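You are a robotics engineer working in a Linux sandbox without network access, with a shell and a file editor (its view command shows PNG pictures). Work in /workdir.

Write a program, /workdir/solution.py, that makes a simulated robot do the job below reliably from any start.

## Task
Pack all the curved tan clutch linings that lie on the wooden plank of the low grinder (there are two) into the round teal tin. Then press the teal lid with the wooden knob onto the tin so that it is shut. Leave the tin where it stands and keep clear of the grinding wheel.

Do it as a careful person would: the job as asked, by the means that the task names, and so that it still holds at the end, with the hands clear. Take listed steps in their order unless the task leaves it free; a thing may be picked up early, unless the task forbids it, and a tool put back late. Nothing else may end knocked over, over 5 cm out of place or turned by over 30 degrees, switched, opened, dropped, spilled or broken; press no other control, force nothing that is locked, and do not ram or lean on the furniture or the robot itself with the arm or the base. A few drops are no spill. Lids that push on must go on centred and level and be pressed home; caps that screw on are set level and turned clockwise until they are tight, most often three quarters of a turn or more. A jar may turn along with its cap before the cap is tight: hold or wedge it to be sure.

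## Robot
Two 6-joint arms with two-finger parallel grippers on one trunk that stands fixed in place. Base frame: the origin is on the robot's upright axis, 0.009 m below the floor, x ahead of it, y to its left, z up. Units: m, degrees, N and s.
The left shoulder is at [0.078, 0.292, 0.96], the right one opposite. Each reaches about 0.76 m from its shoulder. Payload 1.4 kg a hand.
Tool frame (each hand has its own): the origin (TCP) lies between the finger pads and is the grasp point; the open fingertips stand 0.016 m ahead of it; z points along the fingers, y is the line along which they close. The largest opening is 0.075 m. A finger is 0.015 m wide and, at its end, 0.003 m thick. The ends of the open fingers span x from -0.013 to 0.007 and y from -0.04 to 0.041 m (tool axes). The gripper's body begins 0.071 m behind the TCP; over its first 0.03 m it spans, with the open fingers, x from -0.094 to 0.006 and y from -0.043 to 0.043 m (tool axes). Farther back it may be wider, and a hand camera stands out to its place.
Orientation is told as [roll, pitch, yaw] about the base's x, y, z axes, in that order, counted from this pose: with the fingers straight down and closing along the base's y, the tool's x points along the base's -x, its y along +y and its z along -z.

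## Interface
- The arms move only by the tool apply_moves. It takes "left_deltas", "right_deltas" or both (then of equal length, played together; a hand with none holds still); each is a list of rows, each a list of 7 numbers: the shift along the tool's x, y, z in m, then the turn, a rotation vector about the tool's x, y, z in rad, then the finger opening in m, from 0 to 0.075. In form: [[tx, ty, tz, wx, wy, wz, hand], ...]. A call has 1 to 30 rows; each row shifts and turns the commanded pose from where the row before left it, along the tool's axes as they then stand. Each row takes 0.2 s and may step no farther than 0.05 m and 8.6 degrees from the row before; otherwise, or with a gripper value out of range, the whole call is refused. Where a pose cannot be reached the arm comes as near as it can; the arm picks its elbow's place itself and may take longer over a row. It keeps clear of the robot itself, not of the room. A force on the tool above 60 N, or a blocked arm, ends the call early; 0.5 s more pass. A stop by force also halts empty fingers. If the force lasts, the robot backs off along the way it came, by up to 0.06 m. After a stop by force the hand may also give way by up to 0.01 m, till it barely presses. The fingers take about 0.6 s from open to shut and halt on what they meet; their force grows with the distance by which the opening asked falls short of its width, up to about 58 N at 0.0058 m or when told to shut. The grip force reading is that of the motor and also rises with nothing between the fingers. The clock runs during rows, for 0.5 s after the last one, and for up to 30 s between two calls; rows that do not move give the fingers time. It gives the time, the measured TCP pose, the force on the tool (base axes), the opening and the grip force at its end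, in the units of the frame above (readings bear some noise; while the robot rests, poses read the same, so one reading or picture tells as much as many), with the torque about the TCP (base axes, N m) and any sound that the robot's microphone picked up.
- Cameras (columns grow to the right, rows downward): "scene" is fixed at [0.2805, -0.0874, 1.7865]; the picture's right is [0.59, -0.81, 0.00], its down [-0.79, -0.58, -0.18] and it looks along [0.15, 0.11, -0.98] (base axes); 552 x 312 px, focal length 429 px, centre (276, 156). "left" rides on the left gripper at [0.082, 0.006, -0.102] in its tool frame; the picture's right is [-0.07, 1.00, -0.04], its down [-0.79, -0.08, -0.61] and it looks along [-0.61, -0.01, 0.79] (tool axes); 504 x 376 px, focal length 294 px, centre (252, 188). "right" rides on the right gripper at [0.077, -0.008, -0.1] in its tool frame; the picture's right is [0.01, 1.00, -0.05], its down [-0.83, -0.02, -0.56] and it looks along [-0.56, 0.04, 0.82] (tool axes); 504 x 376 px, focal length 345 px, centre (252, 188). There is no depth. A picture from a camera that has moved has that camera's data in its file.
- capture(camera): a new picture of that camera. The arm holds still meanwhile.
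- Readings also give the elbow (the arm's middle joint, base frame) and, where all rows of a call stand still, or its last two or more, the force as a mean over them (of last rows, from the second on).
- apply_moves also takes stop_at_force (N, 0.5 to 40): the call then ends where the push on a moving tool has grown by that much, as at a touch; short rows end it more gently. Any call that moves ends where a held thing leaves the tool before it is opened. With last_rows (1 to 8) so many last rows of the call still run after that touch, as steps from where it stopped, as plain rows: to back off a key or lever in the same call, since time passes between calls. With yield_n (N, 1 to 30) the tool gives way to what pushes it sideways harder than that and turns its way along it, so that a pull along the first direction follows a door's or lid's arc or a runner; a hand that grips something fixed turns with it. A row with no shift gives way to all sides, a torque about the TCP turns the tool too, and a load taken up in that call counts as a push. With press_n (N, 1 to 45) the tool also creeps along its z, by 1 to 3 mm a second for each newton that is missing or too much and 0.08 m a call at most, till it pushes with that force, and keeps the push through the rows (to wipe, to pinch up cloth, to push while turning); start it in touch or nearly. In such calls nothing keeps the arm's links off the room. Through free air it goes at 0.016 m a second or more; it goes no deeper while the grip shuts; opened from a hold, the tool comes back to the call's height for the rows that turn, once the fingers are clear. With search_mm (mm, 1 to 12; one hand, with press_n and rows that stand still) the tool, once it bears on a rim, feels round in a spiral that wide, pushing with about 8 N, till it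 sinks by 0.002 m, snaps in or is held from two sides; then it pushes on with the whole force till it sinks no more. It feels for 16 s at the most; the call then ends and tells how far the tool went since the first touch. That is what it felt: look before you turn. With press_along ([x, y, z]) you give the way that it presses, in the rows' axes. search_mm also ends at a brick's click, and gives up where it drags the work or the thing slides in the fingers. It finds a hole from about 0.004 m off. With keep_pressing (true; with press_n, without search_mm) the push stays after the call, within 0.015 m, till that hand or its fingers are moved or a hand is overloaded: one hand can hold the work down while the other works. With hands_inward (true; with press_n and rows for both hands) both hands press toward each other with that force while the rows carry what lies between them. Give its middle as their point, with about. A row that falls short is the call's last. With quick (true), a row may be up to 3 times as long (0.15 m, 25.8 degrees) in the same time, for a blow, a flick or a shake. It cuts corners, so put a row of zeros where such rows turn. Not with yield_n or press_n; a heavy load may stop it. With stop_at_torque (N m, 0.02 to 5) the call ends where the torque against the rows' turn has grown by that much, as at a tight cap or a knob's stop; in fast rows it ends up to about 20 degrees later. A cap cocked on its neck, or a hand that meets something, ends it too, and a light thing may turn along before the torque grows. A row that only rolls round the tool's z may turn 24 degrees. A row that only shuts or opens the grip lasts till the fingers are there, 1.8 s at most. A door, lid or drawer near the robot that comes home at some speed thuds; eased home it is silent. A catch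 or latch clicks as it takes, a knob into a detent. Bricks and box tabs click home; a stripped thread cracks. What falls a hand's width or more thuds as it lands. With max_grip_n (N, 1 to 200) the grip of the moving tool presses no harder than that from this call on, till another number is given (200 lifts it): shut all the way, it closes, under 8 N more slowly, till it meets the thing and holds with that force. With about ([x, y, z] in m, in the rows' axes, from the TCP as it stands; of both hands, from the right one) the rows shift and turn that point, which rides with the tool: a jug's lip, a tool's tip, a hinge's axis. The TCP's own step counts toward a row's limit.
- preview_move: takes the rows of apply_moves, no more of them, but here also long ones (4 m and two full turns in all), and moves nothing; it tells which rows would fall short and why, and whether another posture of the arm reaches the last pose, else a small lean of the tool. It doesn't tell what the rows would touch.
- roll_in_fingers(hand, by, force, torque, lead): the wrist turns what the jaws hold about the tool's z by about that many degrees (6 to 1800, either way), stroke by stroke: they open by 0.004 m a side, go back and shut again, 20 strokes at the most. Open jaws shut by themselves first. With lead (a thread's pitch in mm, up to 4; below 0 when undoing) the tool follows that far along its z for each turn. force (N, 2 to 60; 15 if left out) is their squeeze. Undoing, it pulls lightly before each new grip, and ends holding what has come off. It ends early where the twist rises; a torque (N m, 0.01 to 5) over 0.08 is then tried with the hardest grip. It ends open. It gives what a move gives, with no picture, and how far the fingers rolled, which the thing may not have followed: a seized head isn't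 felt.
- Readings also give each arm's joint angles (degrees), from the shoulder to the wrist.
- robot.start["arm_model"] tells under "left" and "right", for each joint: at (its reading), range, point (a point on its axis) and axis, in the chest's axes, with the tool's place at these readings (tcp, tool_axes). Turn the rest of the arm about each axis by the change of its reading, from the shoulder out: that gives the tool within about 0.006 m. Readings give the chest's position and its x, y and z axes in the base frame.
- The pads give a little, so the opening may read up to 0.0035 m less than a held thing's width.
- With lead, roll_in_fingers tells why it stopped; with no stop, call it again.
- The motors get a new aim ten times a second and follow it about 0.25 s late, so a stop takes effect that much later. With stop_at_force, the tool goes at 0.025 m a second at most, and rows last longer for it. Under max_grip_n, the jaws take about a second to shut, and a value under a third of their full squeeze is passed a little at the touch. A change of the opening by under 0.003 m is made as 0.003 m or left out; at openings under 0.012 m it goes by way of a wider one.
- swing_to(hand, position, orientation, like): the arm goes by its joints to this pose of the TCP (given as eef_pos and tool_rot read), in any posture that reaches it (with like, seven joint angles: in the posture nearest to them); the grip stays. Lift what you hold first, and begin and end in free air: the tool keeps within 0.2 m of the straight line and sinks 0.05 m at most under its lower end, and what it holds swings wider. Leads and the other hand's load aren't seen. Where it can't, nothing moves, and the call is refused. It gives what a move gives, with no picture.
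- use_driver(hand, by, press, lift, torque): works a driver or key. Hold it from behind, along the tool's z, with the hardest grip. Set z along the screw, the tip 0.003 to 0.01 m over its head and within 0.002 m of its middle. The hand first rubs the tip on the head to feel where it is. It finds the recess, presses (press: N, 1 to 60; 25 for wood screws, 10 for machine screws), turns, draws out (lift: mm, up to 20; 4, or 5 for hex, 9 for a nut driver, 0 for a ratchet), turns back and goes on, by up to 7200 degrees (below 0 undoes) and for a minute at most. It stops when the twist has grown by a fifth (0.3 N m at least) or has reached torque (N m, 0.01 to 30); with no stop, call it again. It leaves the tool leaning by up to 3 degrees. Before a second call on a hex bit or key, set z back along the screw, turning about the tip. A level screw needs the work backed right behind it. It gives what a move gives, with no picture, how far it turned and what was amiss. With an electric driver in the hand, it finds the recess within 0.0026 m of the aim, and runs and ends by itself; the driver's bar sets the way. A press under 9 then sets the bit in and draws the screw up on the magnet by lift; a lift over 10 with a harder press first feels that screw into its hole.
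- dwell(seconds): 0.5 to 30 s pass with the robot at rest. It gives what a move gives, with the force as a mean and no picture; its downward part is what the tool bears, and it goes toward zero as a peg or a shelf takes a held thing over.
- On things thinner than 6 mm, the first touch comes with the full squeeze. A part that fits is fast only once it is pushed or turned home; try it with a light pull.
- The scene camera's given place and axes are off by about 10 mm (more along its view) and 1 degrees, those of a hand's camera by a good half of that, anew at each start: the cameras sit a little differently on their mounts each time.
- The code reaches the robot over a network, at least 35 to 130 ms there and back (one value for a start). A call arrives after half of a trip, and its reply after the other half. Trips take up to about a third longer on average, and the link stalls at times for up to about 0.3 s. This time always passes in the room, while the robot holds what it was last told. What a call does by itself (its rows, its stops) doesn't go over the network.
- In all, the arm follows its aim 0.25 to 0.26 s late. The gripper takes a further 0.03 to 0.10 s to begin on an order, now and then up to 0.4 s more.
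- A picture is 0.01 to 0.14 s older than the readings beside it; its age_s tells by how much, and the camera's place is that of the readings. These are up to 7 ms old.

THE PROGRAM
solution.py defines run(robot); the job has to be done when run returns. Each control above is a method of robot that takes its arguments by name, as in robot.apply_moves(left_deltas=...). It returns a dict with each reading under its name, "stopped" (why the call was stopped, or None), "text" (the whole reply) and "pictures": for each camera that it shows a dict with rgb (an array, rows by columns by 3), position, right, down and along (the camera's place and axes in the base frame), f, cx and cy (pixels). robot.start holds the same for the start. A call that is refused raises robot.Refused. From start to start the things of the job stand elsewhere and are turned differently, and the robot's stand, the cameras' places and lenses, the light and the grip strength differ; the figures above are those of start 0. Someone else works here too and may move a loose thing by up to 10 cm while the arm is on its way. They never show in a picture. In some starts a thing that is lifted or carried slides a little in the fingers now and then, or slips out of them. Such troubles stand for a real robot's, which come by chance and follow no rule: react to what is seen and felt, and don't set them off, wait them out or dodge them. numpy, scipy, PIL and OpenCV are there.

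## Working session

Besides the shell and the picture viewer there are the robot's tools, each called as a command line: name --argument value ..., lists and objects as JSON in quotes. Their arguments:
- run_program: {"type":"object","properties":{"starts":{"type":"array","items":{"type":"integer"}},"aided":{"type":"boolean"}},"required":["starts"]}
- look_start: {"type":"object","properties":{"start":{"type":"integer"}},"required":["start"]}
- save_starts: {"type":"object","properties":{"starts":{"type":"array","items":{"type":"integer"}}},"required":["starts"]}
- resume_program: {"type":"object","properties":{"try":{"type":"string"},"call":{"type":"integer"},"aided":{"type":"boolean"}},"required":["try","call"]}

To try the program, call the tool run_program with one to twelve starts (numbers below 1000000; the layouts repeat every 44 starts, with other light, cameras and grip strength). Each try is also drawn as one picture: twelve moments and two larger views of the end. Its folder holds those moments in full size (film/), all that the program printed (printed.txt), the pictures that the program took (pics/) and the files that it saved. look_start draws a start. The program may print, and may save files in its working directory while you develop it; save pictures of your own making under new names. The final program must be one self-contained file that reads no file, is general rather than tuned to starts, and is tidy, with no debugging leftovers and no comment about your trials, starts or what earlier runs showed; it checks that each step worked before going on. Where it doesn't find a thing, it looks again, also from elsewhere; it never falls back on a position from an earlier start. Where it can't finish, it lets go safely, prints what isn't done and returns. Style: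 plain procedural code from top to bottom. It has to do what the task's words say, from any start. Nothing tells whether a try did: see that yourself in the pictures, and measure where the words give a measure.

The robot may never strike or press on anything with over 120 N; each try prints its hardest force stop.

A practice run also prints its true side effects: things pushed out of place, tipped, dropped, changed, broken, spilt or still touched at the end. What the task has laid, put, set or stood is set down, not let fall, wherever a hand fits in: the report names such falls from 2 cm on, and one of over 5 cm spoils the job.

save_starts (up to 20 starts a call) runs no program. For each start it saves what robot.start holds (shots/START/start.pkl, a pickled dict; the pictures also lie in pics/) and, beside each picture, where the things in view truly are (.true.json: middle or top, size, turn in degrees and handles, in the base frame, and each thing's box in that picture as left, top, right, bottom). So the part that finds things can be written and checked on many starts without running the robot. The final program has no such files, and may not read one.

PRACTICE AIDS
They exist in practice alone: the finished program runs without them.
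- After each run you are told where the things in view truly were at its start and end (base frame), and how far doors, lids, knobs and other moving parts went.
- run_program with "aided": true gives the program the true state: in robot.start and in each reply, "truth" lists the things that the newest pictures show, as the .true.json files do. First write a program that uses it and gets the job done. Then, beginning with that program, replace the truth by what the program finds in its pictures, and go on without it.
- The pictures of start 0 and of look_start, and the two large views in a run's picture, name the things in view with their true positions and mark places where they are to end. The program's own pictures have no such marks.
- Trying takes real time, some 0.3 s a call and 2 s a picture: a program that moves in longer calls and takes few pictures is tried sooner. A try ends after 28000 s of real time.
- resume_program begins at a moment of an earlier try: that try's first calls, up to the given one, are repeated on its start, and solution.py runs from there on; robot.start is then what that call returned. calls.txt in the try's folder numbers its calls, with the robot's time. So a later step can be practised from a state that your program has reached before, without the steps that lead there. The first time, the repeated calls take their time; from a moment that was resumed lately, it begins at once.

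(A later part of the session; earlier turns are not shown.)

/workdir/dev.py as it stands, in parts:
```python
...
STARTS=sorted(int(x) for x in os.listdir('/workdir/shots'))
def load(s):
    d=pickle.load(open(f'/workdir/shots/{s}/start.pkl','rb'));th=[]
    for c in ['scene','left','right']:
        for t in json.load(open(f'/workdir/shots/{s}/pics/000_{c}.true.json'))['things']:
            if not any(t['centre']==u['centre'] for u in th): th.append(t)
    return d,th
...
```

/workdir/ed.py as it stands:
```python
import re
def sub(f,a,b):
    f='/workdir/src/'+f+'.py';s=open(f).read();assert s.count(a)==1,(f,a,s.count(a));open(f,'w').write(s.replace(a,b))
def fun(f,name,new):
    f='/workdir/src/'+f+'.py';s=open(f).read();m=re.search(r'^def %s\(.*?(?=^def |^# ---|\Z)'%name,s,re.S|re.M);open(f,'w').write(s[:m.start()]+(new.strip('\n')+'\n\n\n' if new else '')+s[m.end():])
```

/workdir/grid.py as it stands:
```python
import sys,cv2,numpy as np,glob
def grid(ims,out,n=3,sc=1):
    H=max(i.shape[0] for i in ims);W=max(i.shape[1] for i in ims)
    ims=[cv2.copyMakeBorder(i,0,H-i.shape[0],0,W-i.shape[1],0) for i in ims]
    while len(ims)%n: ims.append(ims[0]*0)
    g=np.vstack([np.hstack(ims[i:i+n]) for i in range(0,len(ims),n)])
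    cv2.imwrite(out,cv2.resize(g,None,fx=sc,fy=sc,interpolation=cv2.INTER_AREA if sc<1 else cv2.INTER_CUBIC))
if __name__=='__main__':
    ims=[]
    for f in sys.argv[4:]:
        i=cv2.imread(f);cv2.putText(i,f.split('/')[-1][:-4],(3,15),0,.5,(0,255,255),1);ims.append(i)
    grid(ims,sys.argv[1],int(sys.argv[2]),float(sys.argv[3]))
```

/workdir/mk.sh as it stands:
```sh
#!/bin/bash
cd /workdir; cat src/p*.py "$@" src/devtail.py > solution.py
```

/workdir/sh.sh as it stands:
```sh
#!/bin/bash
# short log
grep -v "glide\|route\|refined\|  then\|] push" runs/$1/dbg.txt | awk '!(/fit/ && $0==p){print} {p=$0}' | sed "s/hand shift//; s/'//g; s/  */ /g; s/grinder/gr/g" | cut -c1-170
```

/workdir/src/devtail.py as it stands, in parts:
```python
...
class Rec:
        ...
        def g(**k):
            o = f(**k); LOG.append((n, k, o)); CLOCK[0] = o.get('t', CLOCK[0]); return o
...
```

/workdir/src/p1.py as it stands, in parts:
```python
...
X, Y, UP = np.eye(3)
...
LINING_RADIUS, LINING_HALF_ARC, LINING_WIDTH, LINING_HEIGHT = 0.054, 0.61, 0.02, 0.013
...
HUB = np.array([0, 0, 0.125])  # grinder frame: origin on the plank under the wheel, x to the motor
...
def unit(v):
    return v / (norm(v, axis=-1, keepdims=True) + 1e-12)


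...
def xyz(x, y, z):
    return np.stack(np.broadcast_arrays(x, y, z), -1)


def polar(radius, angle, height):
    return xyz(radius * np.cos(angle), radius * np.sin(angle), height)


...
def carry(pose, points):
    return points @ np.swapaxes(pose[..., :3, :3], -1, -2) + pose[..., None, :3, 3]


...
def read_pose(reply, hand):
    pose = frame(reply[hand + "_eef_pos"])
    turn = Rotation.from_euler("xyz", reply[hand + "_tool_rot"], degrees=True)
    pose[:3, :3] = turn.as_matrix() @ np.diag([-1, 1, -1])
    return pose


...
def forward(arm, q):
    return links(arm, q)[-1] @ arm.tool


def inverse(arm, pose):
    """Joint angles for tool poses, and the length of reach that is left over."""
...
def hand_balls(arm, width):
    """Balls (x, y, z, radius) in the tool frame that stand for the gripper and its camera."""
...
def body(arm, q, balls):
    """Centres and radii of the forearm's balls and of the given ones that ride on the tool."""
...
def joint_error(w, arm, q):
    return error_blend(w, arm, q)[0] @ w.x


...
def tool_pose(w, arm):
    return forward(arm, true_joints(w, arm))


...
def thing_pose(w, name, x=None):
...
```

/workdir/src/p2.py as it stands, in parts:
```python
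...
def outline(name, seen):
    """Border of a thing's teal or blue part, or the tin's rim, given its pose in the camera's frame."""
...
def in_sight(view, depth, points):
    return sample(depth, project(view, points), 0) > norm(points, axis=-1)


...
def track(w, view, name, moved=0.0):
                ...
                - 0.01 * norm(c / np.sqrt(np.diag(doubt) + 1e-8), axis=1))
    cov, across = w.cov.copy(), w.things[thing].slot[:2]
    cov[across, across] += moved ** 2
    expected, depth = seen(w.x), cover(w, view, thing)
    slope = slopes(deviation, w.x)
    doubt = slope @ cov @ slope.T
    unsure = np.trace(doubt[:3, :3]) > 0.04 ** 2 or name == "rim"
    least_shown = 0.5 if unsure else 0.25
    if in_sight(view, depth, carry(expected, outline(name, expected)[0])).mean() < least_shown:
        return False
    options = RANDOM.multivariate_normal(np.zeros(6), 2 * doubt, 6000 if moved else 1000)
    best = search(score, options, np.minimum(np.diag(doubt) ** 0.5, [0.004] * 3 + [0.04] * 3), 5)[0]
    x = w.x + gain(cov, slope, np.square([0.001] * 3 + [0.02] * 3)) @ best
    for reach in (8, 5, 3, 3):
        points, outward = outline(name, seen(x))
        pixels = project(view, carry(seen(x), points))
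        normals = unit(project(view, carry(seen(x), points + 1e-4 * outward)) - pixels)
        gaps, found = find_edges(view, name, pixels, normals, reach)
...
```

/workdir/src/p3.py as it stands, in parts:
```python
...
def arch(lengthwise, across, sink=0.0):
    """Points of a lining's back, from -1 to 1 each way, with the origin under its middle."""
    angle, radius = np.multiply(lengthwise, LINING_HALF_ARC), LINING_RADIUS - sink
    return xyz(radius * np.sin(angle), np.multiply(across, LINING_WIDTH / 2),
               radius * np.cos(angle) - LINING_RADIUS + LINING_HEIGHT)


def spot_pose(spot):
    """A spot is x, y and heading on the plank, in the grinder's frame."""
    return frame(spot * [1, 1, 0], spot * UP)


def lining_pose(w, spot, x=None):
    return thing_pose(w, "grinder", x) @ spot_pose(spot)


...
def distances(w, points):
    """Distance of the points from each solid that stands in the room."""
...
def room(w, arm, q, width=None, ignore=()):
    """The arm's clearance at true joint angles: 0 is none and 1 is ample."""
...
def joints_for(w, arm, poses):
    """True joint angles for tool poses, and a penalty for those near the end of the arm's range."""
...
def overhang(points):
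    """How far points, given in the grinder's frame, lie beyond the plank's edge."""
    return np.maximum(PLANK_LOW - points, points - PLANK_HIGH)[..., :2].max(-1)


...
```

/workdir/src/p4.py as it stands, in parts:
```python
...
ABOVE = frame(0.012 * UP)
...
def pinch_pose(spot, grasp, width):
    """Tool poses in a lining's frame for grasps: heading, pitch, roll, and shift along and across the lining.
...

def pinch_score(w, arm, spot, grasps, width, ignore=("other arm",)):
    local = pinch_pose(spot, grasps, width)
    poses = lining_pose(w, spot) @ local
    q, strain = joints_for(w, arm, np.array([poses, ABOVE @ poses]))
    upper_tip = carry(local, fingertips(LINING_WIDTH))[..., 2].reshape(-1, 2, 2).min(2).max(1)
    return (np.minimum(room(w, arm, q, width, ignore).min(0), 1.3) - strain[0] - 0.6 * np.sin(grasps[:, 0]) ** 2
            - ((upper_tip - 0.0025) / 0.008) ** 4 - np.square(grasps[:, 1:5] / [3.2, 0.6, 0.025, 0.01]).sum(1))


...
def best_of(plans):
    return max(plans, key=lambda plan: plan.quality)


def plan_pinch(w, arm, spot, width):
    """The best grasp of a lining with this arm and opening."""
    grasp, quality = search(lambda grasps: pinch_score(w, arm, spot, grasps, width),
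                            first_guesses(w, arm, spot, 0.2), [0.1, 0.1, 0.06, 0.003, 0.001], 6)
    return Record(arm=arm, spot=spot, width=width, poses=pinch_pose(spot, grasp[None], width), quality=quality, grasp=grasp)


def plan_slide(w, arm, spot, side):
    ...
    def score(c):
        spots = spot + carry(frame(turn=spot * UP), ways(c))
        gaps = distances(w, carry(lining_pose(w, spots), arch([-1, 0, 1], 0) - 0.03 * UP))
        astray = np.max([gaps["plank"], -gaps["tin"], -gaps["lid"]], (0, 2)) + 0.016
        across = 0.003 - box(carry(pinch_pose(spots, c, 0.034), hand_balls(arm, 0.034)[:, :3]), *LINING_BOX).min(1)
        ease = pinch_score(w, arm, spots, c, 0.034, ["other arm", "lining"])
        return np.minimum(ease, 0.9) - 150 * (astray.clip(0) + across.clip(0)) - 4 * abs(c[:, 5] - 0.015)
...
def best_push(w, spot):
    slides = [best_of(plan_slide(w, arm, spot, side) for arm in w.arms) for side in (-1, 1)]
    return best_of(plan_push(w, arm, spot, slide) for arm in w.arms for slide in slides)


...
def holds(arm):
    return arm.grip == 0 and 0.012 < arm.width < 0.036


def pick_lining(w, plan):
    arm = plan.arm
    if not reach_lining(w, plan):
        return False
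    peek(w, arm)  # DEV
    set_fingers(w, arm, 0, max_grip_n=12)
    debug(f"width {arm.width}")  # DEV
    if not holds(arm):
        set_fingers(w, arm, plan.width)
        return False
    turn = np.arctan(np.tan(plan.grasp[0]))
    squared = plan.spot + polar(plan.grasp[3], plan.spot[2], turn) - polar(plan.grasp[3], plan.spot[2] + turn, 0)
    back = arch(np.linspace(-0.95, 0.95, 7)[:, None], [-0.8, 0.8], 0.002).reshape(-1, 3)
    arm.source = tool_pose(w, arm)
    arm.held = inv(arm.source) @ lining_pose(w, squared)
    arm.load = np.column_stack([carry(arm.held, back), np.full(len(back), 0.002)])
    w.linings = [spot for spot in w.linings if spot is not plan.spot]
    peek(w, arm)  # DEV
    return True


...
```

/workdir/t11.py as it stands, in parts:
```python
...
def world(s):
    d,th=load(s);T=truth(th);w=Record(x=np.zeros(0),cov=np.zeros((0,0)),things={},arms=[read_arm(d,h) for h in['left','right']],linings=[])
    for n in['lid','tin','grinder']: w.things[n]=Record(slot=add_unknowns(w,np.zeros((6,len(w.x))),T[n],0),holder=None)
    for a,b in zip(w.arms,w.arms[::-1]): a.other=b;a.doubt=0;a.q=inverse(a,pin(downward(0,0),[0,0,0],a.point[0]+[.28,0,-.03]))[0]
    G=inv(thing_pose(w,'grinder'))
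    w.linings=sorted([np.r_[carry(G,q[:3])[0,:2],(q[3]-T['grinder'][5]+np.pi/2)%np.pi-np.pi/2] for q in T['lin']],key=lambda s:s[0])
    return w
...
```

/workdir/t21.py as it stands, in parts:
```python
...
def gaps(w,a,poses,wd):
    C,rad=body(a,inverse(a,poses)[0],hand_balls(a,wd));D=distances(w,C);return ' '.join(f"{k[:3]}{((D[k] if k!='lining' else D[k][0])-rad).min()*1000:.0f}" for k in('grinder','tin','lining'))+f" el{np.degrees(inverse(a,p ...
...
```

```bash
cd /workdir && cp src_old5/p4.py src/p4.py && cat > e.py <<'E'
from ed import *
fun('p4','pinch_score','''
def squared(spot, grasp):
    """The spot that a lining takes as the closing fingers turn and centre it."""
    heading, _, _, lengthwise, across = grasp.T[:5]
    old, turn = spot[..., 2], np.arctan(np.tan(heading))
    return spot + polar(lengthwise, old, turn) + polar(across, old + np.pi / 2, 0) - polar(lengthwise, old + turn, 0)


def brink(spot):
    """How far a lining's outer foot is beyond the plank's edge."""
    return overhang(carry(spot_pose(spot), arch([-1, 1], 0))).max(-1)


def pinch_score(w, arm, spot, grasps, width, ignore=("other arm",)):
    """Up to 1.3 for a roomy, square and level grasp that does not swing the lining over the plank's edge."""
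    poses = lining_pose(w, spot) @ pinch_pose(grasps, width)
    q, strain = joints_for(w, arm, np.array([poses, ABOVE @ poses]))
    askew, rolled = np.sin(grasps[:, 0]) ** 2, np.square(grasps[:, 2] * (width + 0.02) / 0.016)
    return (np.minimum(room(w, arm, q, width, ignore).min(0), 1.3) - strain[0] - askew * (0.6 + 2.5 * askew)
            - rolled * (0.2 + rolled) - np.square(grasps[:, [1, 3, 4]] / [3.2, 0.025, 0.01]).sum(1)
            - np.square((brink(squared(spot, grasps)) / 0.012 + 1).clip(0)))
''')
sub('p4','''        gaps = distances(w, carry(lining_pose(w, spots), arch([-1, 0, 1], 0) - 0.03 * UP))
        astray = np.max([gaps["plank"], -gaps["tin"], -gaps["lid"]], (0, 2)) + 0.016
''','''        gaps = distances(w, carry(lining_pose(w, spots), arch([-1, 0, 1], 0)))
        astray = np.max([brink(spots), -gaps["tin"].min(1), -gaps["lid"].min(1)], 0) + 0.016
''')
sub('p4','0.012 < arm.width < 0.036','0.002 < arm.width < 0.036')
sub('p4','''    turn = np.arctan(np.tan(plan.grasp[0]))
    squared = plan.spot + polar(plan.grasp[3], plan.spot[2], turn) - polar(plan.grasp[3], plan.spot[2] + turn, 0)
    back = arch(np.linspace(-0.95, 0.95, 7)[:, None], [-0.8, 0.8], 0.002).reshape(-1, 3)
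    arm.source = tool_pose(w, arm)
    arm.held = inv(arm.source) @ lining_pose(w, squared)
''','''    back = arch(np.linspace(-0.95, 0.95, 7)[:, None], [-0.8, 0.8], 0.002).reshape(-1, 3)
    if arm.width < LINING_WIDTH / 2:  # it has rolled onto one of its sides
        x, y, z = back.T
        back = np.vstack([xyz(x, side * (z - z.max()), y + LINING_WIDTH / 2) for side in (-1, 1)])
    arm.source = tool_pose(w, arm)
    arm.held = inv(arm.source) @ lining_pose(w, squared(plan.spot, plan.grasp))
''')
E
python3 e.py
cat > t42.py <<'E'
from t11 import *
S=STARTS[int(sys.argv[1])::2] if len(sys.argv)==2 else map(int,sys.argv[1:])
for s in S:
    w=world(s);row=''
    for k in range(5):
        if not w.linings: break
        p=best_of(plan_pinch(w,a,sp,wd) for sp in w.linings for a in w.arms for wd in(.032,.046));spot=p.spot;a=p.arm;g=p.grasp
        row+=f" | ({spot[0]*1000:4.0f},{spot[1]*1000:3.0f},{np.degrees(spot[2]):3.0f}) q={p.quality:5.2f}"
        u=best_push(w,spot) if p.quality<.2 else p
        if u.quality>p.quality+.4: row+=f" PUSH {u.quality:.2f}";spot[:]=u.outcome;continue
        C,rad=body(a,inverse(a,lining_pose(w,spot)@p.poses[0])[0],hand_balls(a,p.width));D={k[:3]:int((v-rad).min()*1000) for k,v in distances(w,C).items()}
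        row+=f" {a.hand[0]}{p.width*1000:.0f} psi{(np.degrees(g[0])+90)%180-90:3.0f} th{np.degrees(g[1]):2.0f} w{D['gri']:3d} f{brink(squared(spot,g))*1000:3.0f}"
        w.linings=[x for x in w.linings if x is not spot]
    print(f'{s:2d}',row)
E
export OMP_NUM_THREADS=1;(python3 t42.py 0 > o2.txt &  python3 t42.py 1 > o3.txt; wait); sort -n o2.txt o3.txt | sed 's/  */ /g'
```

```text
 0 | (-129,-66,-14) q= 0.79 r32 psi -0 th 1 w 17 f-15 | ( -51, 7, 52) q= 0.09 PUSH 0.58 | ( -44, -6, 52) q= 0.60 r32 psi 6 th77 w 16 f-58
 1 | ( -42,-45, 48) q= 1.12 r46 psi -8 th68 w 19 f-25 | (-124,-73,-19) q= 0.98 r46 psi 14 th 8 w 18 f-11
 2 | ( -50,-38, 68) q= 1.06 r46 psi-11 th68 w 18 f-26 | (-133,-68,-17) q= 0.89 r46 psi -9 th36 w 19 f -9
 3 | (-119,-70, 1) q= 0.97 l46 psi 13 th60 w 92 f-11 | ( -35,-38, 18) q= 0.57 l46 psi 24 th74 w 21 f-35
 4 | (-143,-74,-21) q= 1.05 l46 psi 18 th54 w 93 f-13 | ( -44,-60,-10) q= 0.48 r46 psi 31 th56 w 16 f-18
 5 | ( -56,-37, 38) q= 0.99 r46 psi 12 th69 w 19 f-30 | (-143,-68,-10) q= 0.87 l32 psi 7 th41 w 74 f-20
 6 | (-128,-75,-22) q= 0.90 r46 psi 17 th 5 w 20 f-10 | ( -46,-23, 80) q= 0.74 r32 psi -6 th68 w 14 f-37
 7 | ( -67,-51,-88) q= 1.06 r46 psi-10 th55 w 16 f -9 | (-145,-73,-22) q= 1.03 l46 psi 18 th54 w 93 f-14
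 8 | (-126,-69, 5) q= 0.95 l32 psi 4 th35 w 50 f-16 | ( -53,-35, 20) q= 0.43 r32 psi 18 th61 w 15 f-37
 9 | (-121,-71,-18) q= 0.72 r46 psi -4 th30 w 18 f -8 | ( -45,-24,-30) q=-1.36 PUSH 0.14 | ( -69,-57,-30) q= 0.42 r32 psi -9 th21 w 15 f-13
10 | (-119,-69,-10) q= 0.95 r46 psi-15 th29 w 19 f -9 | ( -42,-53,-25) q=-0.16 PUSH 0.36 | ( -49,-61,-25) q= 0.29 r32 psi-14 th 1 w 13 f -9
11 | (-143,-68,-30) q= 0.90 r46 psi 9 th39 w 20 f -8 | ( -40,-42, 4) q= 0.19 PUSH 0.83 | ( -44,-56, 4) q= 0.81 r46 psi 23 th62 w 18 f-20
12 | (-137,-71,-16) q= 0.93 r32 psi 0 th-4 w 19 f-10 | ( -36,-35, 27) q= 0.72 r46 psi 16 th74 w 21 f-37
13 | (-130,-67,-12) q= 0.79 r32 psi -0 th-2 w 16 f-16 | ( -47,-16,-80) q= 0.20 r32 psi-20 th66 w 12 f-44
14 | ( -47,-42, 61) q= 0.95 r46 psi-15 th64 w 17 f-26 | (-120,-64, 2) q= 0.71 r32 psi 11 th44 w 59 f-18
15 | ( -41,-34, 50) q= 0.93 r46 psi -6 th73 w 21 f-34 | (-139,-70,-18) q= 0.91 r32 psi 1 th-6 w 19 f-10
16 | ( -46,-35, 43) q= 1.03 r46 psi 4 th71 w 19 f-32 | (-136,-65,-11) q= 0.72 r32 psi-11 th37 w 19 f-13
17 | (-137,-74,-24) q= 0.95 r46 psi 18 th-2 w 19 f-10 | ( -51,-53,-24) q= 0.02 PUSH 0.45 | ( -59,-61,-24) q= 0.41 r46 psi 26 th45 w 15 f-25
18 | (-135,-65,-11) q= 0.72 r32 psi 0 th-3 w 17 f-18 | ( -39,-43,-28) q=-0.65 PUSH 0.36 | ( -59,-59,-28) q= 0.51 r32 psi-12 th 6 w 14 f -9
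19 | (-144,-66, -9) q= 0.89 l32 psi 6 th40 w 73 f-20 | ( -42,-23, 18) q= 0.08 PUSH 0.83 | ( -42,-38, 18) q= 0.62 r46 psi 22 th71 w 18 f-34
20 | (-144,-66,-14) q= 0.84 r32 psi -9 th39 w 19 f-11 | ( -39,-26,-48) q=-1.53 PUSH 0.15 | ( -65,-51,-48) q= 0.68 r32 psi -1 th17 w 15 f-15
21 | (-128,-68,-11) q= 0.83 r32 psi -0 th 2 w 18 f-15 | ( -46, 5, 85) q= 0.39 r32 psi -8 th74 w 13 f-65
22 | (-127,-69,-16) q= 0.88 r32 psi 0 th 3 w 17 f-12 | ( -37,-31,-39) q=-2.13 PUSH 0.48 | ( -63,-54,-39) q= 0.68 r32 psi-10 th14 w 15 f-11
23 | (-122,-72,-21) q= 0.89 r46 psi 15 th10 w 18 f-11 | ( -50,-25, 15) q=-0.00 PUSH 0.83 | ( -51,-40, 15) q= 0.49 r46 psi 25 th67 w 16 f-30
24 | (-117,-67,-11) q= 0.84 r46 psi-18 th29 w 19 f-10 | ( -50,-30,-72) q= 0.14 PUSH 0.79 | ( -61,-40,-72) q= 0.68 r46 psi-26 th60 w 16 f-19
25 | (-128,-73,-25) q= 0.95 r46 psi 18 th 6 w 20 f-10 | ( -31, 61,-60) q=-2.01 r32 psi-41 th44 w 5 f-81
26 | (-128,-68,-13) q= 0.86 r32 psi 0 th 3 w 18 f-14 | ( -56,-44,-79) q= 0.70 r46 psi-25 th61 w 16 f-16
27 | (-122,-68,-12) q= 0.86 r46 psi-16 th29 w 18 f -9 | ( -55, -1,-68) q=-0.08 r32 psi-26 th69 w 12 f-58
28 | ( -51,-30, 68) q= 1.02 r46 psi -9 th69 w 18 f-33 | (-136,-64,-11) q= 0.63 l32 psi 13 th44 w 73 f-24
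29 | ( -27,-56, 34) q= 1.12 r46 psi -4 th74 w 22 f-18 | (-145,-70,-18) q= 0.96 l46 psi 17 th55 w 97 f-16
30 | ( -51,-37, 33) q= 0.94 l46 psi 15 th71 w 20 f-31 | (-133,-68, -8) q= 0.81 l32 psi 8 th40 w 63 f-21
31 | (-142,-63,-14) q= 0.79 r32 psi -8 th38 w 19 f-15 | ( -55,-45,-11) q= 0.31 r32 psi 7 th46 w 13 f-40
32 | ( -66,-22, 69) q= 0.94 r32 psi -1 th68 w 20 f-40 | (-143,-64,-17) q= 0.81 r32 psi -4 th38 w 19 f-14
33 | (-143,-65,-13) q= 0.76 r32 psi-11 th39 w 19 f-12 | ( -33,-45,-20) q=-0.47 PUSH 0.52 | ( -50,-63,-20) q= 0.57 l32 psi 10 th46 w 14 f-21
34 | (-136,-62,-11) q= 0.67 l32 psi 12 th43 w 70 f-27 | ( -61,-10, 60) q= 0.66 r32 psi 5 th72 w 17 f-53
35 | (-139,-68,-10) q= 0.85 l32 psi 6 th38 w 66 f-19 | ( -44,-48,-21) q=-0.01 PUSH 0.63 | ( -58,-63,-21) q= 0.61 l32 psi 9 th45 w 16 f-20
36 | (-128,-72,-17) q= 0.90 r32 psi 4 th 3 w 18 f-11 | ( -58, -3, 62) q= 0.40 r32 psi 6 th70 w 14 f-59
37 | ( -46,-35, 71) q= 0.85 r32 psi 2 th69 w 16 f-25 | (-125,-66, -6) q= 0.74 r32 psi 1 th 3 w 17 f-20
39 | (-118,-75,-22) q= 1.00 r46 psi 17 th10 w 18 f-10 | ( -47,-47,-23) q= 0.10 PUSH 0.65 | ( -62,-62,-23) q= 0.60 r32 psi 14 th45 w 15 f-22
40 | (-114,-71,-18) q= 0.94 r46 psi -9 th31 w 17 f -7 | ( -51,-19, 46) q= 0.75 l46 psi 14 th80 w 18 f-45
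41 | ( -60,-28, 81) q= 0.97 r32 psi 1 th67 w 18 f-31 | (-136,-63,-11) q= 0.69 r32 psi -1 th-4 w 17 f-20
42 | (-136,-65,-11) q= 0.68 r32 psi 0 th-3 w 18 f-18 | ( -59,-44, 13) q= 0.55 r46 psi 26 th63 w 17 f-25
43 | (-126,-69,-14) q= 0.99 r46 psi -9 th33 w 18 f -9 | ( -38,-40, 22) q= 0.79 r46 psi 18 th75 w 22 f-33
```

```bash
cd /workdir && ./mk.sh; ./sh.sh 032_start4580 | sed -n 1,8p; python3 - <<'E'
import pickle,numpy as np
np.set_printoptions(precision=4,suppress=True)
for r in('032_start4580','033_start4580','032_start4940','033_start4940'):
    w=pickle.load(open(f'runs/{r}/world.pkl','rb'));print(r,[a.mount[:3,3] for a in w.arms])
E
python3 grid.py g.png 3 0.9 runs/033_start4580/v012_right.jpg runs/033_start4580/v014_right.jpg runs/033_start4580/v022_right.jpg runs/033_start5075/v012_right.jpg runs/033_start5075/v014_right.jpg runs/033_start5075/v025_right.jpg
```

```text
[7 t=8] look left [gr, lid, tin] [ 3.6 12.8 -9. ] lid:1.00/66/0.20 tin:0.73/64/0.18 gr:0.95/40/0.19
[9 t=11] look left [gr, lid, tin] [-2.5 1.4 0. ] gr:0.90/40/0.21 tin:0.70/64/0.21 lid:1.00/56/0.19 rim:1.00/40/0.21
[12 t=18] look right [gr, lid, tin] [13.2 5.3 1.1] gr:0.61/38/0.70 tin:0.72/64/0.23 lid:1.00/38/0.22
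[14 t=20] look right [gr, lid, tin] [-3.5 3.1 2.7] gr:0.70/35/0.30 tin:0.68/58/0.44 lid:1.00/47/0.22 rim:0.54/28/0.80
[14 t=20] lining [-0.0447 -0.0615 -0.1581] 0.78
[14 t=20] lining [-0.1436 -0.0788 2.8062] 0.77
[14 t=20] pinch [-0.1436 -0.0788 2.8062] right 0.046 [-0.1129 0.6804 -0.0794 -0.0013 0.0009] 1.22
[16 t=30] look right [tin] [-3.1 -0.9 -1.5] tin:0.70/35/0.42
032_start4580 [array([ 0.0845,  0.013 , -0.1079]), array([ 0.0829, -0.0129, -0.1021])]
033_start4580 [array([ 0.0847,  0.0131, -0.1086]), array([ 0.0829, -0.0129, -0.1019])]
032_start4940 [array([ 0.0872,  0.0062, -0.1037]), array([ 0.0829, -0.0057, -0.1018])]
033_start4940 [array([ 0.0872,  0.0062, -0.1037]), array([ 0.083 , -0.0057, -0.1018])]
```

View /workdir/g.png

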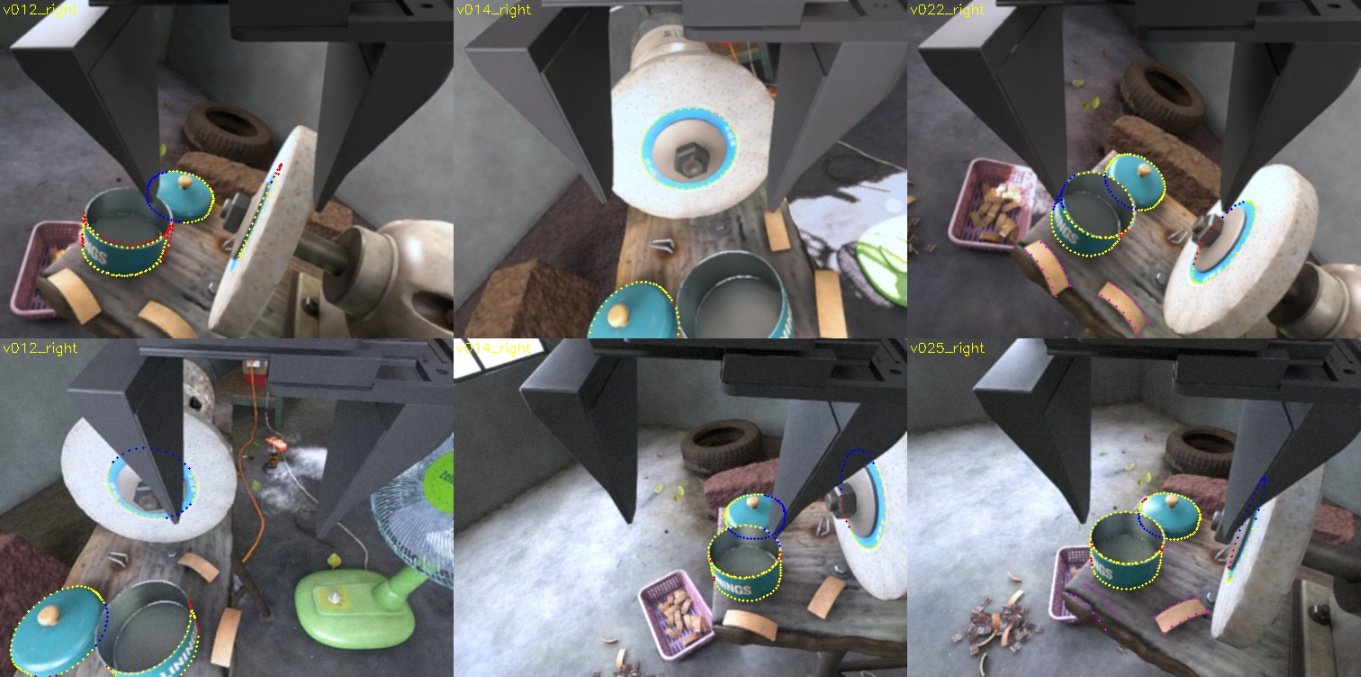

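```bash
cd /workdir && cat > t43.py <<'E'
from dev import *
import re
R=[]
for r in sorted(glob.glob('runs/03[123]_*')):
    w=pickle.load(open(r+'/world.pkl','rb'));L=pickle.load(open(r+'/log.pkl','rb'))
    for l in open(r+'/dbg.txt'):
        m=re.match(r'\[(\d+) .*look (\w+) (\[.*?\]) hand shift \[(.*?)\].*grinder:(\S+?)/',l)
        if m and 'grinder' in m[3]:
            a=w.arms[m[2]=='right'];q=inverse(a,read_pose(L[int(m[1])][2],a.hand))[0];e=carry(inv(thing_pose(w,'grinder'))@forward(a,q+joint_error(w,a,q))@a.mount,np.zeros((1,3)))[0]-HUB
            R.append((-e[0]/norm(e),norm(e),float(m[5]),m[3]=="['grinder']",norm(np.array(m[4].split(),float))))
R=np.array(R)
for lo,hi in((-1,.05),(.05,.1),(.1,.15),(.15,.2),(.2,.25),(.25,.3),(.3,.5),(.5,1)):
    S=R[(R[:,0]>=lo)&(R[:,0]<hi)];print(lo,hi,len(S),'alone',S[:,3].sum(),'dist',S[:,1].mean().round(2),'share',S[:,2].mean().round(2),'shift',S[:,4].mean().round(1))
E
python3 t43.py 2>&1 | tail -9
```

```text
Traceback (most recent call last):
  File "/workdir/t43.py", line 9, in <module>
    a=w.arms[m[2]=='right'];q=inverse(a,read_pose(L[int(m[1])][2],a.hand))[0];e=carry(inv(thing_pose(w,'grinder'))@forward(a,q+joint_error(w,a,q))@a.mount,np.zeros((1,3)))[0]-HUB
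                                        ~~~~~~~~~^^^^^^^^^^^^^^^^^^^^^^^^
  File "/workdir/src/p1.py", line 122, in read_pose
    pose = frame(reply[hand + "_eef_pos"])
                 ~~~~~^^^^^^^^^^^^^^^^^^^
KeyError: 'left_eef_pos'
```

```bash
cd /workdir && sed -i "s/read_pose(L\[int(m\[1\])\]\[2\],a.hand)/read_pose([x[2] for x in L[:int(m[1])] if 'left_eef_pos' in x[2]][-1],a.hand)/" t43.py; python3 t43.py 2>/dev/null | tail -9
```

```text
-1 0.05 0 alone 0.0 dist nan share nan shift nan
0.05 0.1 38 alone 0.0 dist 0.27 share 0.5 shift 2.7
0.1 0.15 21 alone 0.0 dist 0.28 share 0.54 shift 2.8
0.15 0.2 8 alone 0.0 dist 0.31 share 0.62 shift 2.2
0.2 0.25 2 alone 0.0 dist 0.3 share 0.62 shift 10.3
0.25 0.3 7 alone 0.0 dist 0.26 share 0.62 shift 1.5
0.3 0.5 38 alone 1.0 dist 0.31 share 0.67 shift 2.6
0.5 1 270 alone 9.0 dist 0.36 share 0.92 shift 3.9
```

```bash
cd /workdir && cat > e.py <<'E'
from ed import *
sub('p2','''    if in_sight(view, depth, carry(expected, outline(name, expected)[0])).mean() < least_shown:
''','''    edge_on = name == "grinder" and unit(carry(expected, HUB)[0]) @ expected[:3, 0] < 0.2
    if edge_on or in_sight(view, depth, carry(expected, outline(name, expected)[0])).mean() < least_shown:
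''')
E
python3 e.py; ./mk.sh
```

```text
(no output)
```

run_program --starts '[4580,5075,5165,5255,5705,5750,5795,5840,5930,6020,6065,6155]'

```text
start 4580: the program ran to its end; ended at 383 s after 161 calls; force stops 0; side effects: tin/cap on the floor; picture: runs/036_start4580/film.png
truly, at the start (base frame, m): clutch lining middle [0.535, -0.154, 0.554], turned 105.0 degrees; packing tin middle [0.558, -0.04, 0.573], turned -96.0 degrees; clutch lining middle [0.48, -0.071, 0.554], turned -86.0 degrees; low grinder wheel middle [0.685, -0.331, 0.673], turned to -0.0 degrees (shut 0.0, open 360.0); lid middle [0.671, -0.012, 0.57], turned -96.0 degrees
truly, at the end (base frame, m): clutch lining middle [0.566, -0.032, 0.564], turned -137.0 degrees; packing tin middle [0.559, -0.038, 0.573], turned -96.0 degrees; clutch lining middle [0.569, -0.036, 0.558], turned -47.0 degrees; low grinder wheel middle [0.685, -0.331, 0.673], turned to -0.0 degrees (shut 0.0, open 360.0); low grinder switch middle [0.637, -0.367, 0.585], turned to -12.0 degrees (shut -12.0, open 12.0)
truly, parts that move: low grinder wheel turns from 0 (shut) to 360 (open) degrees: -0 at the start, -0 to -0 on the way, -0 at the end; low grinder switch turns from -12 (shut) to 12 (open) degrees: -12 at the start, -12 to -12 on the way, -12 at the end; fan rotor turns from 0 (shut) to 360 (open) degrees: 0 at the start, 0 to 0 on the way, 0 at the end
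Not done: the lid did not go home. 2 of 2 linings are packed and the tin is not shut.

start 5075: the program ran to its end; ended at 179 s after 88 calls; force stops 0; side effects: none; picture: runs/036_start5075/film.png
truly, at the start (base frame, m): clutch lining middle [0.535, -0.034, 0.559], turned -2.0 degrees; packing tin middle [0.51, 0.069, 0.578], turned -83.0 degrees; clutch lining middle [0.446, 0.02, 0.559], turned -70.0 degrees; lid middle [0.615, 0.121, 0.575], turned -83.0 degrees; low grinder wheel middle [0.697, -0.187, 0.678], turned to -0.0 degrees (shut 0.0, open 360.0); low grinder switch middle [0.658, -0.233, 0.59], turned to -12.0 degrees (shut -12.0, open 12.0)
truly, at the end (base frame, m): packing tin middle [0.511, 0.069, 0.578], turned -83.0 degrees; lid middle [0.511, 0.069, 0.611], turned -83.0 degrees; fan rotor middle [0.222, -0.446, 0.538], turned to 0.0 degrees (shut 0.0, open 360.0); low grinder wheel middle [0.697, -0.187, 0.678], turned to -0.0 degrees (shut 0.0, open 360.0); low grinder switch middle [0.658, -0.233, 0.59], turned to -12.0 degrees (shut -12.0, open 12.0)
truly, parts that move: low grinder wheel turns from 0 (shut) to 360 (open) degrees: -0 at the start, -0 to -0 on the way, -0 at the end; low grinder switch turns from -12 (shut) to 12 (open) degrees: -12 at the start, -12 to -12 on the way, -12 at the end; fan rotor turns from 0 (shut) to 360 (open) degrees: 0 at the start, 0 to 0 on the way, 0 at the end
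Both linings are in the tin and its lid is pressed home.

start 5165: the program ran to its end; ended at 203 s after 112 calls; force stops 0; side effects: none; picture: runs/036_start5165/film.png
truly, at the start (base frame, m): clutch lining middle [0.542, -0.133, 0.549], turned -84.0 degrees; packing tin middle [0.553, -0.027, 0.567], turned -91.0 degrees; clutch lining middle [0.481, -0.069, 0.549], turned -84.0 degrees; low grinder wheel middle [0.703, -0.306, 0.667], turned to -0.0 degrees (shut 0.0, open 360.0)
truly, at the end (base frame, m): packing tin middle [0.559, -0.029, 0.567], turned -92.0 degrees; low grinder wheel middle [0.703, -0.306, 0.667], turned to 3.1 degrees (shut 0.0, open 360.0); low grinder switch middle [0.658, -0.346, 0.58], turned to -12.0 degrees (shut -12.0, open 12.0); lid middle [0.559, -0.029, 0.6], turned -91.0 degrees
truly, parts that move: low grinder wheel turns from 0 (shut) to 360 (open) degrees: -0 at the start, -0 to 3.1 on the way, 3.1 at the end; low grinder switch turns from -12 (shut) to 12 (open) degrees: -12 at the start, -12 to -12 on the way, -12 at the end
Both linings are in the tin and its lid is pressed home.

start 5255: the program ran to its end; ended at 56 s after 29 calls; force stops 0; side effects: none; picture: runs/036_start5255/film.png
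truly, at the start (base frame, m): clutch lining middle [0.509, -0.06, 0.553], turned -40.0 degrees; packing tin middle [0.486, 0.039, 0.571], turned -89.0 degrees; clutch lining middle [0.418, 0.003, 0.553], turned -67.0 degrees; lid middle [0.596, 0.08, 0.568], turned -89.0 degrees; low grinder wheel middle [0.646, -0.235, 0.672], turned to -0.0 degrees (shut 0.0, open 360.0); low grinder switch middle [0.602, -0.277, 0.584], turned to -12.0 degrees (shut -12.0, open 12.0)
truly, at the end (base frame, m): clutch lining middle [0.509, -0.06, 0.553], turned -40.0 degrees; packing tin middle [0.486, 0.039, 0.571], turned -89.0 degrees; clutch lining middle [0.418, 0.003, 0.553], turned -67.0 degrees; low grinder wheel middle [0.646, -0.235, 0.672], turned to -0.0 degrees (shut 0.0, open 360.0); low grinder switch middle [0.602, -0.277, 0.584], turned to -12.0 degrees (shut -12.0, open 12.0); fan rotor middle [0.147, -0.444, 0.532], turned to 0.0 degrees (shut 0.0, open 360.0)
truly, parts that move: low grinder wheel turns from 0 (shut) to 360 (open) degrees: -0 at the start, -0 to -0 on the way, -0 at the end; low grinder switch turns from -12 (shut) to 12 (open) degrees: -12 at the start, -12 to -12 on the way, -12 at the end; fan rotor turns from 0 (shut) to 360 (open) degrees: 0 at the start, 0 to 0 on the way, 0 at the end
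Not done: could not find the lid, tin, grinder. 0 of 2 linings are packed and the tin is not shut.

start 5705: the program ran to its end; ended at 181 s after 91 calls; force stops 0; side effects: none; picture: runs/036_start5705/film.png
truly, at the start (base frame, m): clutch lining middle [0.46, -0.145, 0.553], turned 149.0 degrees; packing tin middle [0.472, -0.017, 0.572], turned -96.0 degrees; clutch lining middle [0.396, -0.044, 0.553], turned -83.0 degrees; low grinder wheel middle [0.597, -0.308, 0.672], turned to -0.0 degrees (shut 0.0, open 360.0); low grinder switch middle [0.549, -0.344, 0.584], turned to -12.0 degrees (shut -12.0, open 12.0); lid middle [0.586, 0.011, 0.568], turned -96.0 degrees
truly, at the end (base frame, m): packing tin middle [0.47, -0.016, 0.572], turned -97.0 degrees; low grinder wheel middle [0.597, -0.308, 0.672], turned to -0.0 degrees (shut 0.0, open 360.0); low grinder switch middle [0.549, -0.344, 0.584], turned to -12.0 degrees (shut -12.0, open 12.0); lid middle [0.47, -0.016, 0.605], turned -96.0 degrees
truly, parts that move: low grinder wheel turns from 0 (shut) to 360 (open) degrees: -0 at the start, -0 to -0 on the way, -0 at the end; low grinder switch turns from -12 (shut) to 12 (open) degrees: -12 at the start, -12 to -12 on the way, -12 at the end; fan rotor turns from 0 (shut) to 360 (open) degrees: 0 at the start, 0 to 0 on the way, 0 at the end
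Both linings are in the tin and its lid is pressed home.

start 5750: the program ran to its end; ended at 221 s after 106 calls; force stops 0; side effects: none; picture: runs/036_start5750/film.png
truly, at the start (base frame, m): clutch lining middle [0.528, -0.025, 0.565], turned 155.0 degrees; packing tin middle [0.521, 0.072, 0.584], turned -89.0 degrees; clutch lining middle [0.458, 0.028, 0.565], turned -66.0 degrees; low grinder wheel middle [0.683, -0.2, 0.684], turned to -0.0 degrees (shut 0.0, open 360.0); lid middle [0.63, 0.115, 0.581], turned -89.0 degrees; low grinder switch middle [0.64, -0.242, 0.596], turned to -12.0 degrees (shut -12.0, open 12.0)
truly, at the end (base frame, m): packing tin middle [0.521, 0.073, 0.584], turned -89.0 degrees; lid middle [0.521, 0.073, 0.617], turned -91.0 degrees; fan rotor middle [0.186, -0.414, 0.544], turned to 0.0 degrees (shut 0.0, open 360.0); low grinder wheel middle [0.683, -0.2, 0.684], turned to -0.0 degrees (shut 0.0, open 360.0); low grinder switch middle [0.64, -0.242, 0.596], turned to -12.0 degrees (shut -12.0, open 12.0)
truly, parts that move: low grinder wheel turns from 0 (shut) to 360 (open) degrees: -0 at the start, -0 to -0 on the way, -0 at the end; low grinder switch turns from -12 (shut) to 12 (open) degrees: -12 at the start, -12 to -12 on the way, -12 at the end; fan rotor turns from 0 (shut) to 360 (open) degrees: 0 at the start, 0 to 0 on the way, 0 at the end
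Both linings are in the tin and its lid is pressed home.

start 5795: the program ran to its end; ended at 187 s after 102 calls; force stops 0; side effects: none; picture: runs/036_start5795/film.png
truly, at the start (base frame, m): clutch lining middle [0.53, -0.162, 0.566], turned -75.0 degrees; packing tin middle [0.544, -0.063, 0.585], turned -95.0 degrees; clutch lining middle [0.476, -0.092, 0.566], turned -78.0 degrees; low grinder wheel middle [0.674, -0.352, 0.685], turned to -0.0 degrees (shut 0.0, open 360.0); low grinder switch middle [0.626, -0.389, 0.597], turned to -12.0 degrees (shut -12.0, open 12.0); lid middle [0.657, -0.033, 0.582], turned -95.0 degrees
truly, at the end (base frame, m): packing tin middle [0.542, -0.061, 0.585], turned -95.0 degrees; low grinder wheel middle [0.674, -0.352, 0.685], turned to -0.0 degrees (shut 0.0, open 360.0); lid middle [0.542, -0.061, 0.618], turned -107.0 degrees; low grinder switch middle [0.626, -0.389, 0.597], turned to -12.0 degrees (shut -12.0, open 12.0); fan rotor middle [0.155, -0.508, 0.545], turned to 0.0 degrees (shut 0.0, open 360.0)
truly, parts that move: low grinder wheel turns from 0 (shut) to 360 (open) degrees: -0 at the start, -0 to -0 on the way, -0 at the end; low grinder switch turns from -12 (shut) to 12 (open) degrees: -12 at the start, -12 to -12 on the way, -12 at the end; fan rotor turns from 0 (shut) to 360 (open) degrees: 0 at the start, 0 to 0 on the way, 0 at the end
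Both linings are in the tin and its lid is pressed home.

start 5840: the program ran to its end; ended at 244 s after 138 calls; force stops 0; side effects: none; picture: runs/036_start5840/film.png
truly, at the start (base frame, m): clutch lining middle [0.568, -0.077, 0.558], turned 9.0 degrees; packing tin middle [0.558, 0.0, 0.577], turned -91.0 degrees; clutch lining middle [0.492, -0.032, 0.558], turned -77.0 degrees; low grinder wheel middle [0.712, -0.278, 0.677], turned to -0.0 degrees (shut 0.0, open 360.0); lid middle [0.669, 0.039, 0.573], turned -91.0 degrees
truly, at the end (base frame, m): packing tin middle [0.564, -0.001, 0.577], turned -92.0 degrees; fan rotor middle [0.208, -0.475, 0.537], turned to 0.0 degrees (shut 0.0, open 360.0); low grinder wheel middle [0.712, -0.278, 0.677], turned to -0.0 degrees (shut 0.0, open 360.0)
truly, parts that move: low grinder wheel turns from 0 (shut) to 360 (open) degrees: -0 at the start, -0 to -0 on the way, -0 at the end; fan rotor turns from 0 (shut) to 360 (open) degrees: 0 at the start, 0 to 0 on the way, 0 at the end; low grinder switch turns from -12 (shut) to 12 (open) degrees: -12 at the start, -12 to -12 on the way, -12 at the end
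Both linings are in the tin and its lid is pressed home.

start 5930: the program ran to its end; ended at 190 s after 99 calls; force stops 0; side effects: none; picture: runs/036_start5930/film.png
truly, at the start (base frame, m): clutch lining middle [0.577, -0.039, 0.547], turned 7.0 degrees; packing tin middle [0.548, 0.034, 0.566], turned -84.0 degrees; clutch lining middle [0.49, -0.012, 0.547], turned -64.0 degrees; lid middle [0.653, 0.085, 0.563], turned -84.0 degrees; low grinder wheel middle [0.73, -0.225, 0.666], turned to -0.0 degrees (shut 0.0, open 360.0); low grinder switch middle [0.69, -0.27, 0.578], turned to -12.0 degrees (shut -12.0, open 12.0)
truly, at the end (base frame, m): packing tin middle [0.547, 0.034, 0.566], turned -84.0 degrees; fan rotor middle [0.25, -0.476, 0.526], turned to 0.0 degrees (shut 0.0, open 360.0); lid middle [0.547, 0.034, 0.599], turned -84.0 degrees
truly, parts that move: low grinder wheel turns from 0 (shut) to 360 (open) degrees: -0 at the start, -0 to -0 on the way, -0 at the end; low grinder switch turns from -12 (shut) to 12 (open) degrees: -12 at the start, -12 to -12 on the way, -12 at the end; fan rotor turns from 0 (shut) to 360 (open) degrees: 0 at the start, 0 to 0 on the way, 0 at the end; fan head turns from 0 (shut) to -24 (open) degrees: -0.1 at the start, -0.1 to -0.1 on the way, -0.1 at the end
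Both linings are in the tin and its lid is pressed home.

start 6020: the program ran to its end; ended at 188 s after 95 calls; force stops 0; side effects: none; picture: runs/036_start6020/film.png
truly, at the start (base frame, m): clutch lining middle [0.498, -0.057, 0.564], turned 0.0 degrees; packing tin middle [0.471, 0.018, 0.583], turned -93.0 degrees; clutch lining middle [0.404, -0.028, 0.564], turned -79.0 degrees; low grinder wheel middle [0.614, -0.264, 0.683], turned to -0.0 degrees (shut 0.0, open 360.0); lid middle [0.583, 0.053, 0.579], turned -93.0 degrees; low grinder switch middle [0.568, -0.303, 0.595], turned to -12.0 degrees (shut -12.0, open 12.0)
truly, at the end (base frame, m): packing tin middle [0.469, 0.02, 0.583], turned -93.0 degrees; low grinder wheel middle [0.614, -0.264, 0.683], turned to -0.0 degrees (shut 0.0, open 360.0); low grinder switch middle [0.568, -0.303, 0.595], turned to -12.0 degrees (shut -12.0, open 12.0); lid middle [0.469, 0.02, 0.616], turned -94.0 degrees
truly, parts that move: low grinder wheel turns from 0 (shut) to 360 (open) degrees: -0 at the start, -0 to -0 on the way, -0 at the end; low grinder switch turns from -12 (shut) to 12 (open) degrees: -12 at the start, -12 to -12 on the way, -12 at the end
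Both linings are in the tin and its lid is pressed home.

start 6065: the program ran to its end; ended at 257 s after 89 calls; force stops 0; side effects: none; picture: runs/036_start6065/film.png
truly, at the start (base frame, m): clutch lining middle [0.532, -0.097, 0.553], turned -173.0 degrees; packing tin middle [0.531, 0.005, 0.572], turned -95.0 degrees; clutch lining middle [0.469, -0.039, 0.553], turned -70.0 degrees; low grinder wheel middle [0.663, -0.284, 0.672], turned to -0.0 degrees (shut 0.0, open 360.0); low grinder switch middle [0.615, -0.32, 0.584], turned to -12.0 degrees (shut -12.0, open 12.0); lid middle [0.644, 0.035, 0.568], turned -95.0 degrees
truly, at the end (base frame, m): clutch lining middle [0.532, -0.094, 0.553], turned -172.0 degrees; packing tin middle [0.531, 0.005, 0.572], turned -95.0 degrees; clutch lining middle [0.469, -0.039, 0.553], turned -70.0 degrees; low grinder wheel middle [0.663, -0.284, 0.672], turned to -0.0 degrees (shut 0.0, open 360.0); low grinder switch middle [0.615, -0.32, 0.584], turned to -12.0 degrees (shut -12.0, open 12.0); fan rotor middle [0.145, -0.442, 0.532], turned to 0.0 degrees (shut 0.0, open 360.0)
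truly, parts that move: low grinder wheel turns from 0 (shut) to 360 (open) degrees: -0 at the start, -0 to -0 on the way, -0 at the end; low grinder switch turns from -12 (shut) to 12 (open) degrees: -12 at the start, -12 to -12 on the way, -12 at the end; fan rotor turns from 0 (shut) to 360 (open) degrees: 0 at the start, 0 to 0 on the way, 0 at the end
Not done: a lining could not be picked up. 0 of 2 linings are packed and the tin is not shut.

start 6155: the program ran to its end; ended at 205 s after 102 calls; force stops 0; side effects: none; picture: runs/036_start6155/film.png
truly, at the start (base frame, m): clutch lining middle [0.48, -0.143, 0.564], turned 97.0 degrees; packing tin middle [0.483, -0.037, 0.582], turned -91.0 degrees; clutch lining middle [0.419, -0.096, 0.564], turned -82.0 degrees; lid middle [0.593, 0.001, 0.579], turned -91.0 degrees; low grinder wheel middle [0.634, -0.316, 0.682], turned to -0.0 degrees (shut 0.0, open 360.0); low grinder switch middle [0.589, -0.356, 0.594], turned to -12.0 degrees (shut -12.0, open 12.0)
truly, at the end (base frame, m): packing tin middle [0.483, -0.035, 0.582], turned -91.0 degrees; low grinder wheel middle [0.634, -0.316, 0.682], turned to -0.0 degrees (shut 0.0, open 360.0); low grinder switch middle [0.589, -0.356, 0.594], turned to -12.0 degrees (shut -12.0, open 12.0); lid middle [0.482, -0.035, 0.614], turned -91.0 degrees
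truly, parts that move: low grinder wheel turns from 0 (shut) to 360 (open) degrees: -0 at the start, -0 to -0 on the way, -0 at the end; low grinder switch turns from -12 (shut) to 12 (open) degrees: -12 at the start, -12 to -12 on the way, -12 at the end
Both linings are in the tin and its lid is pressed home.
```

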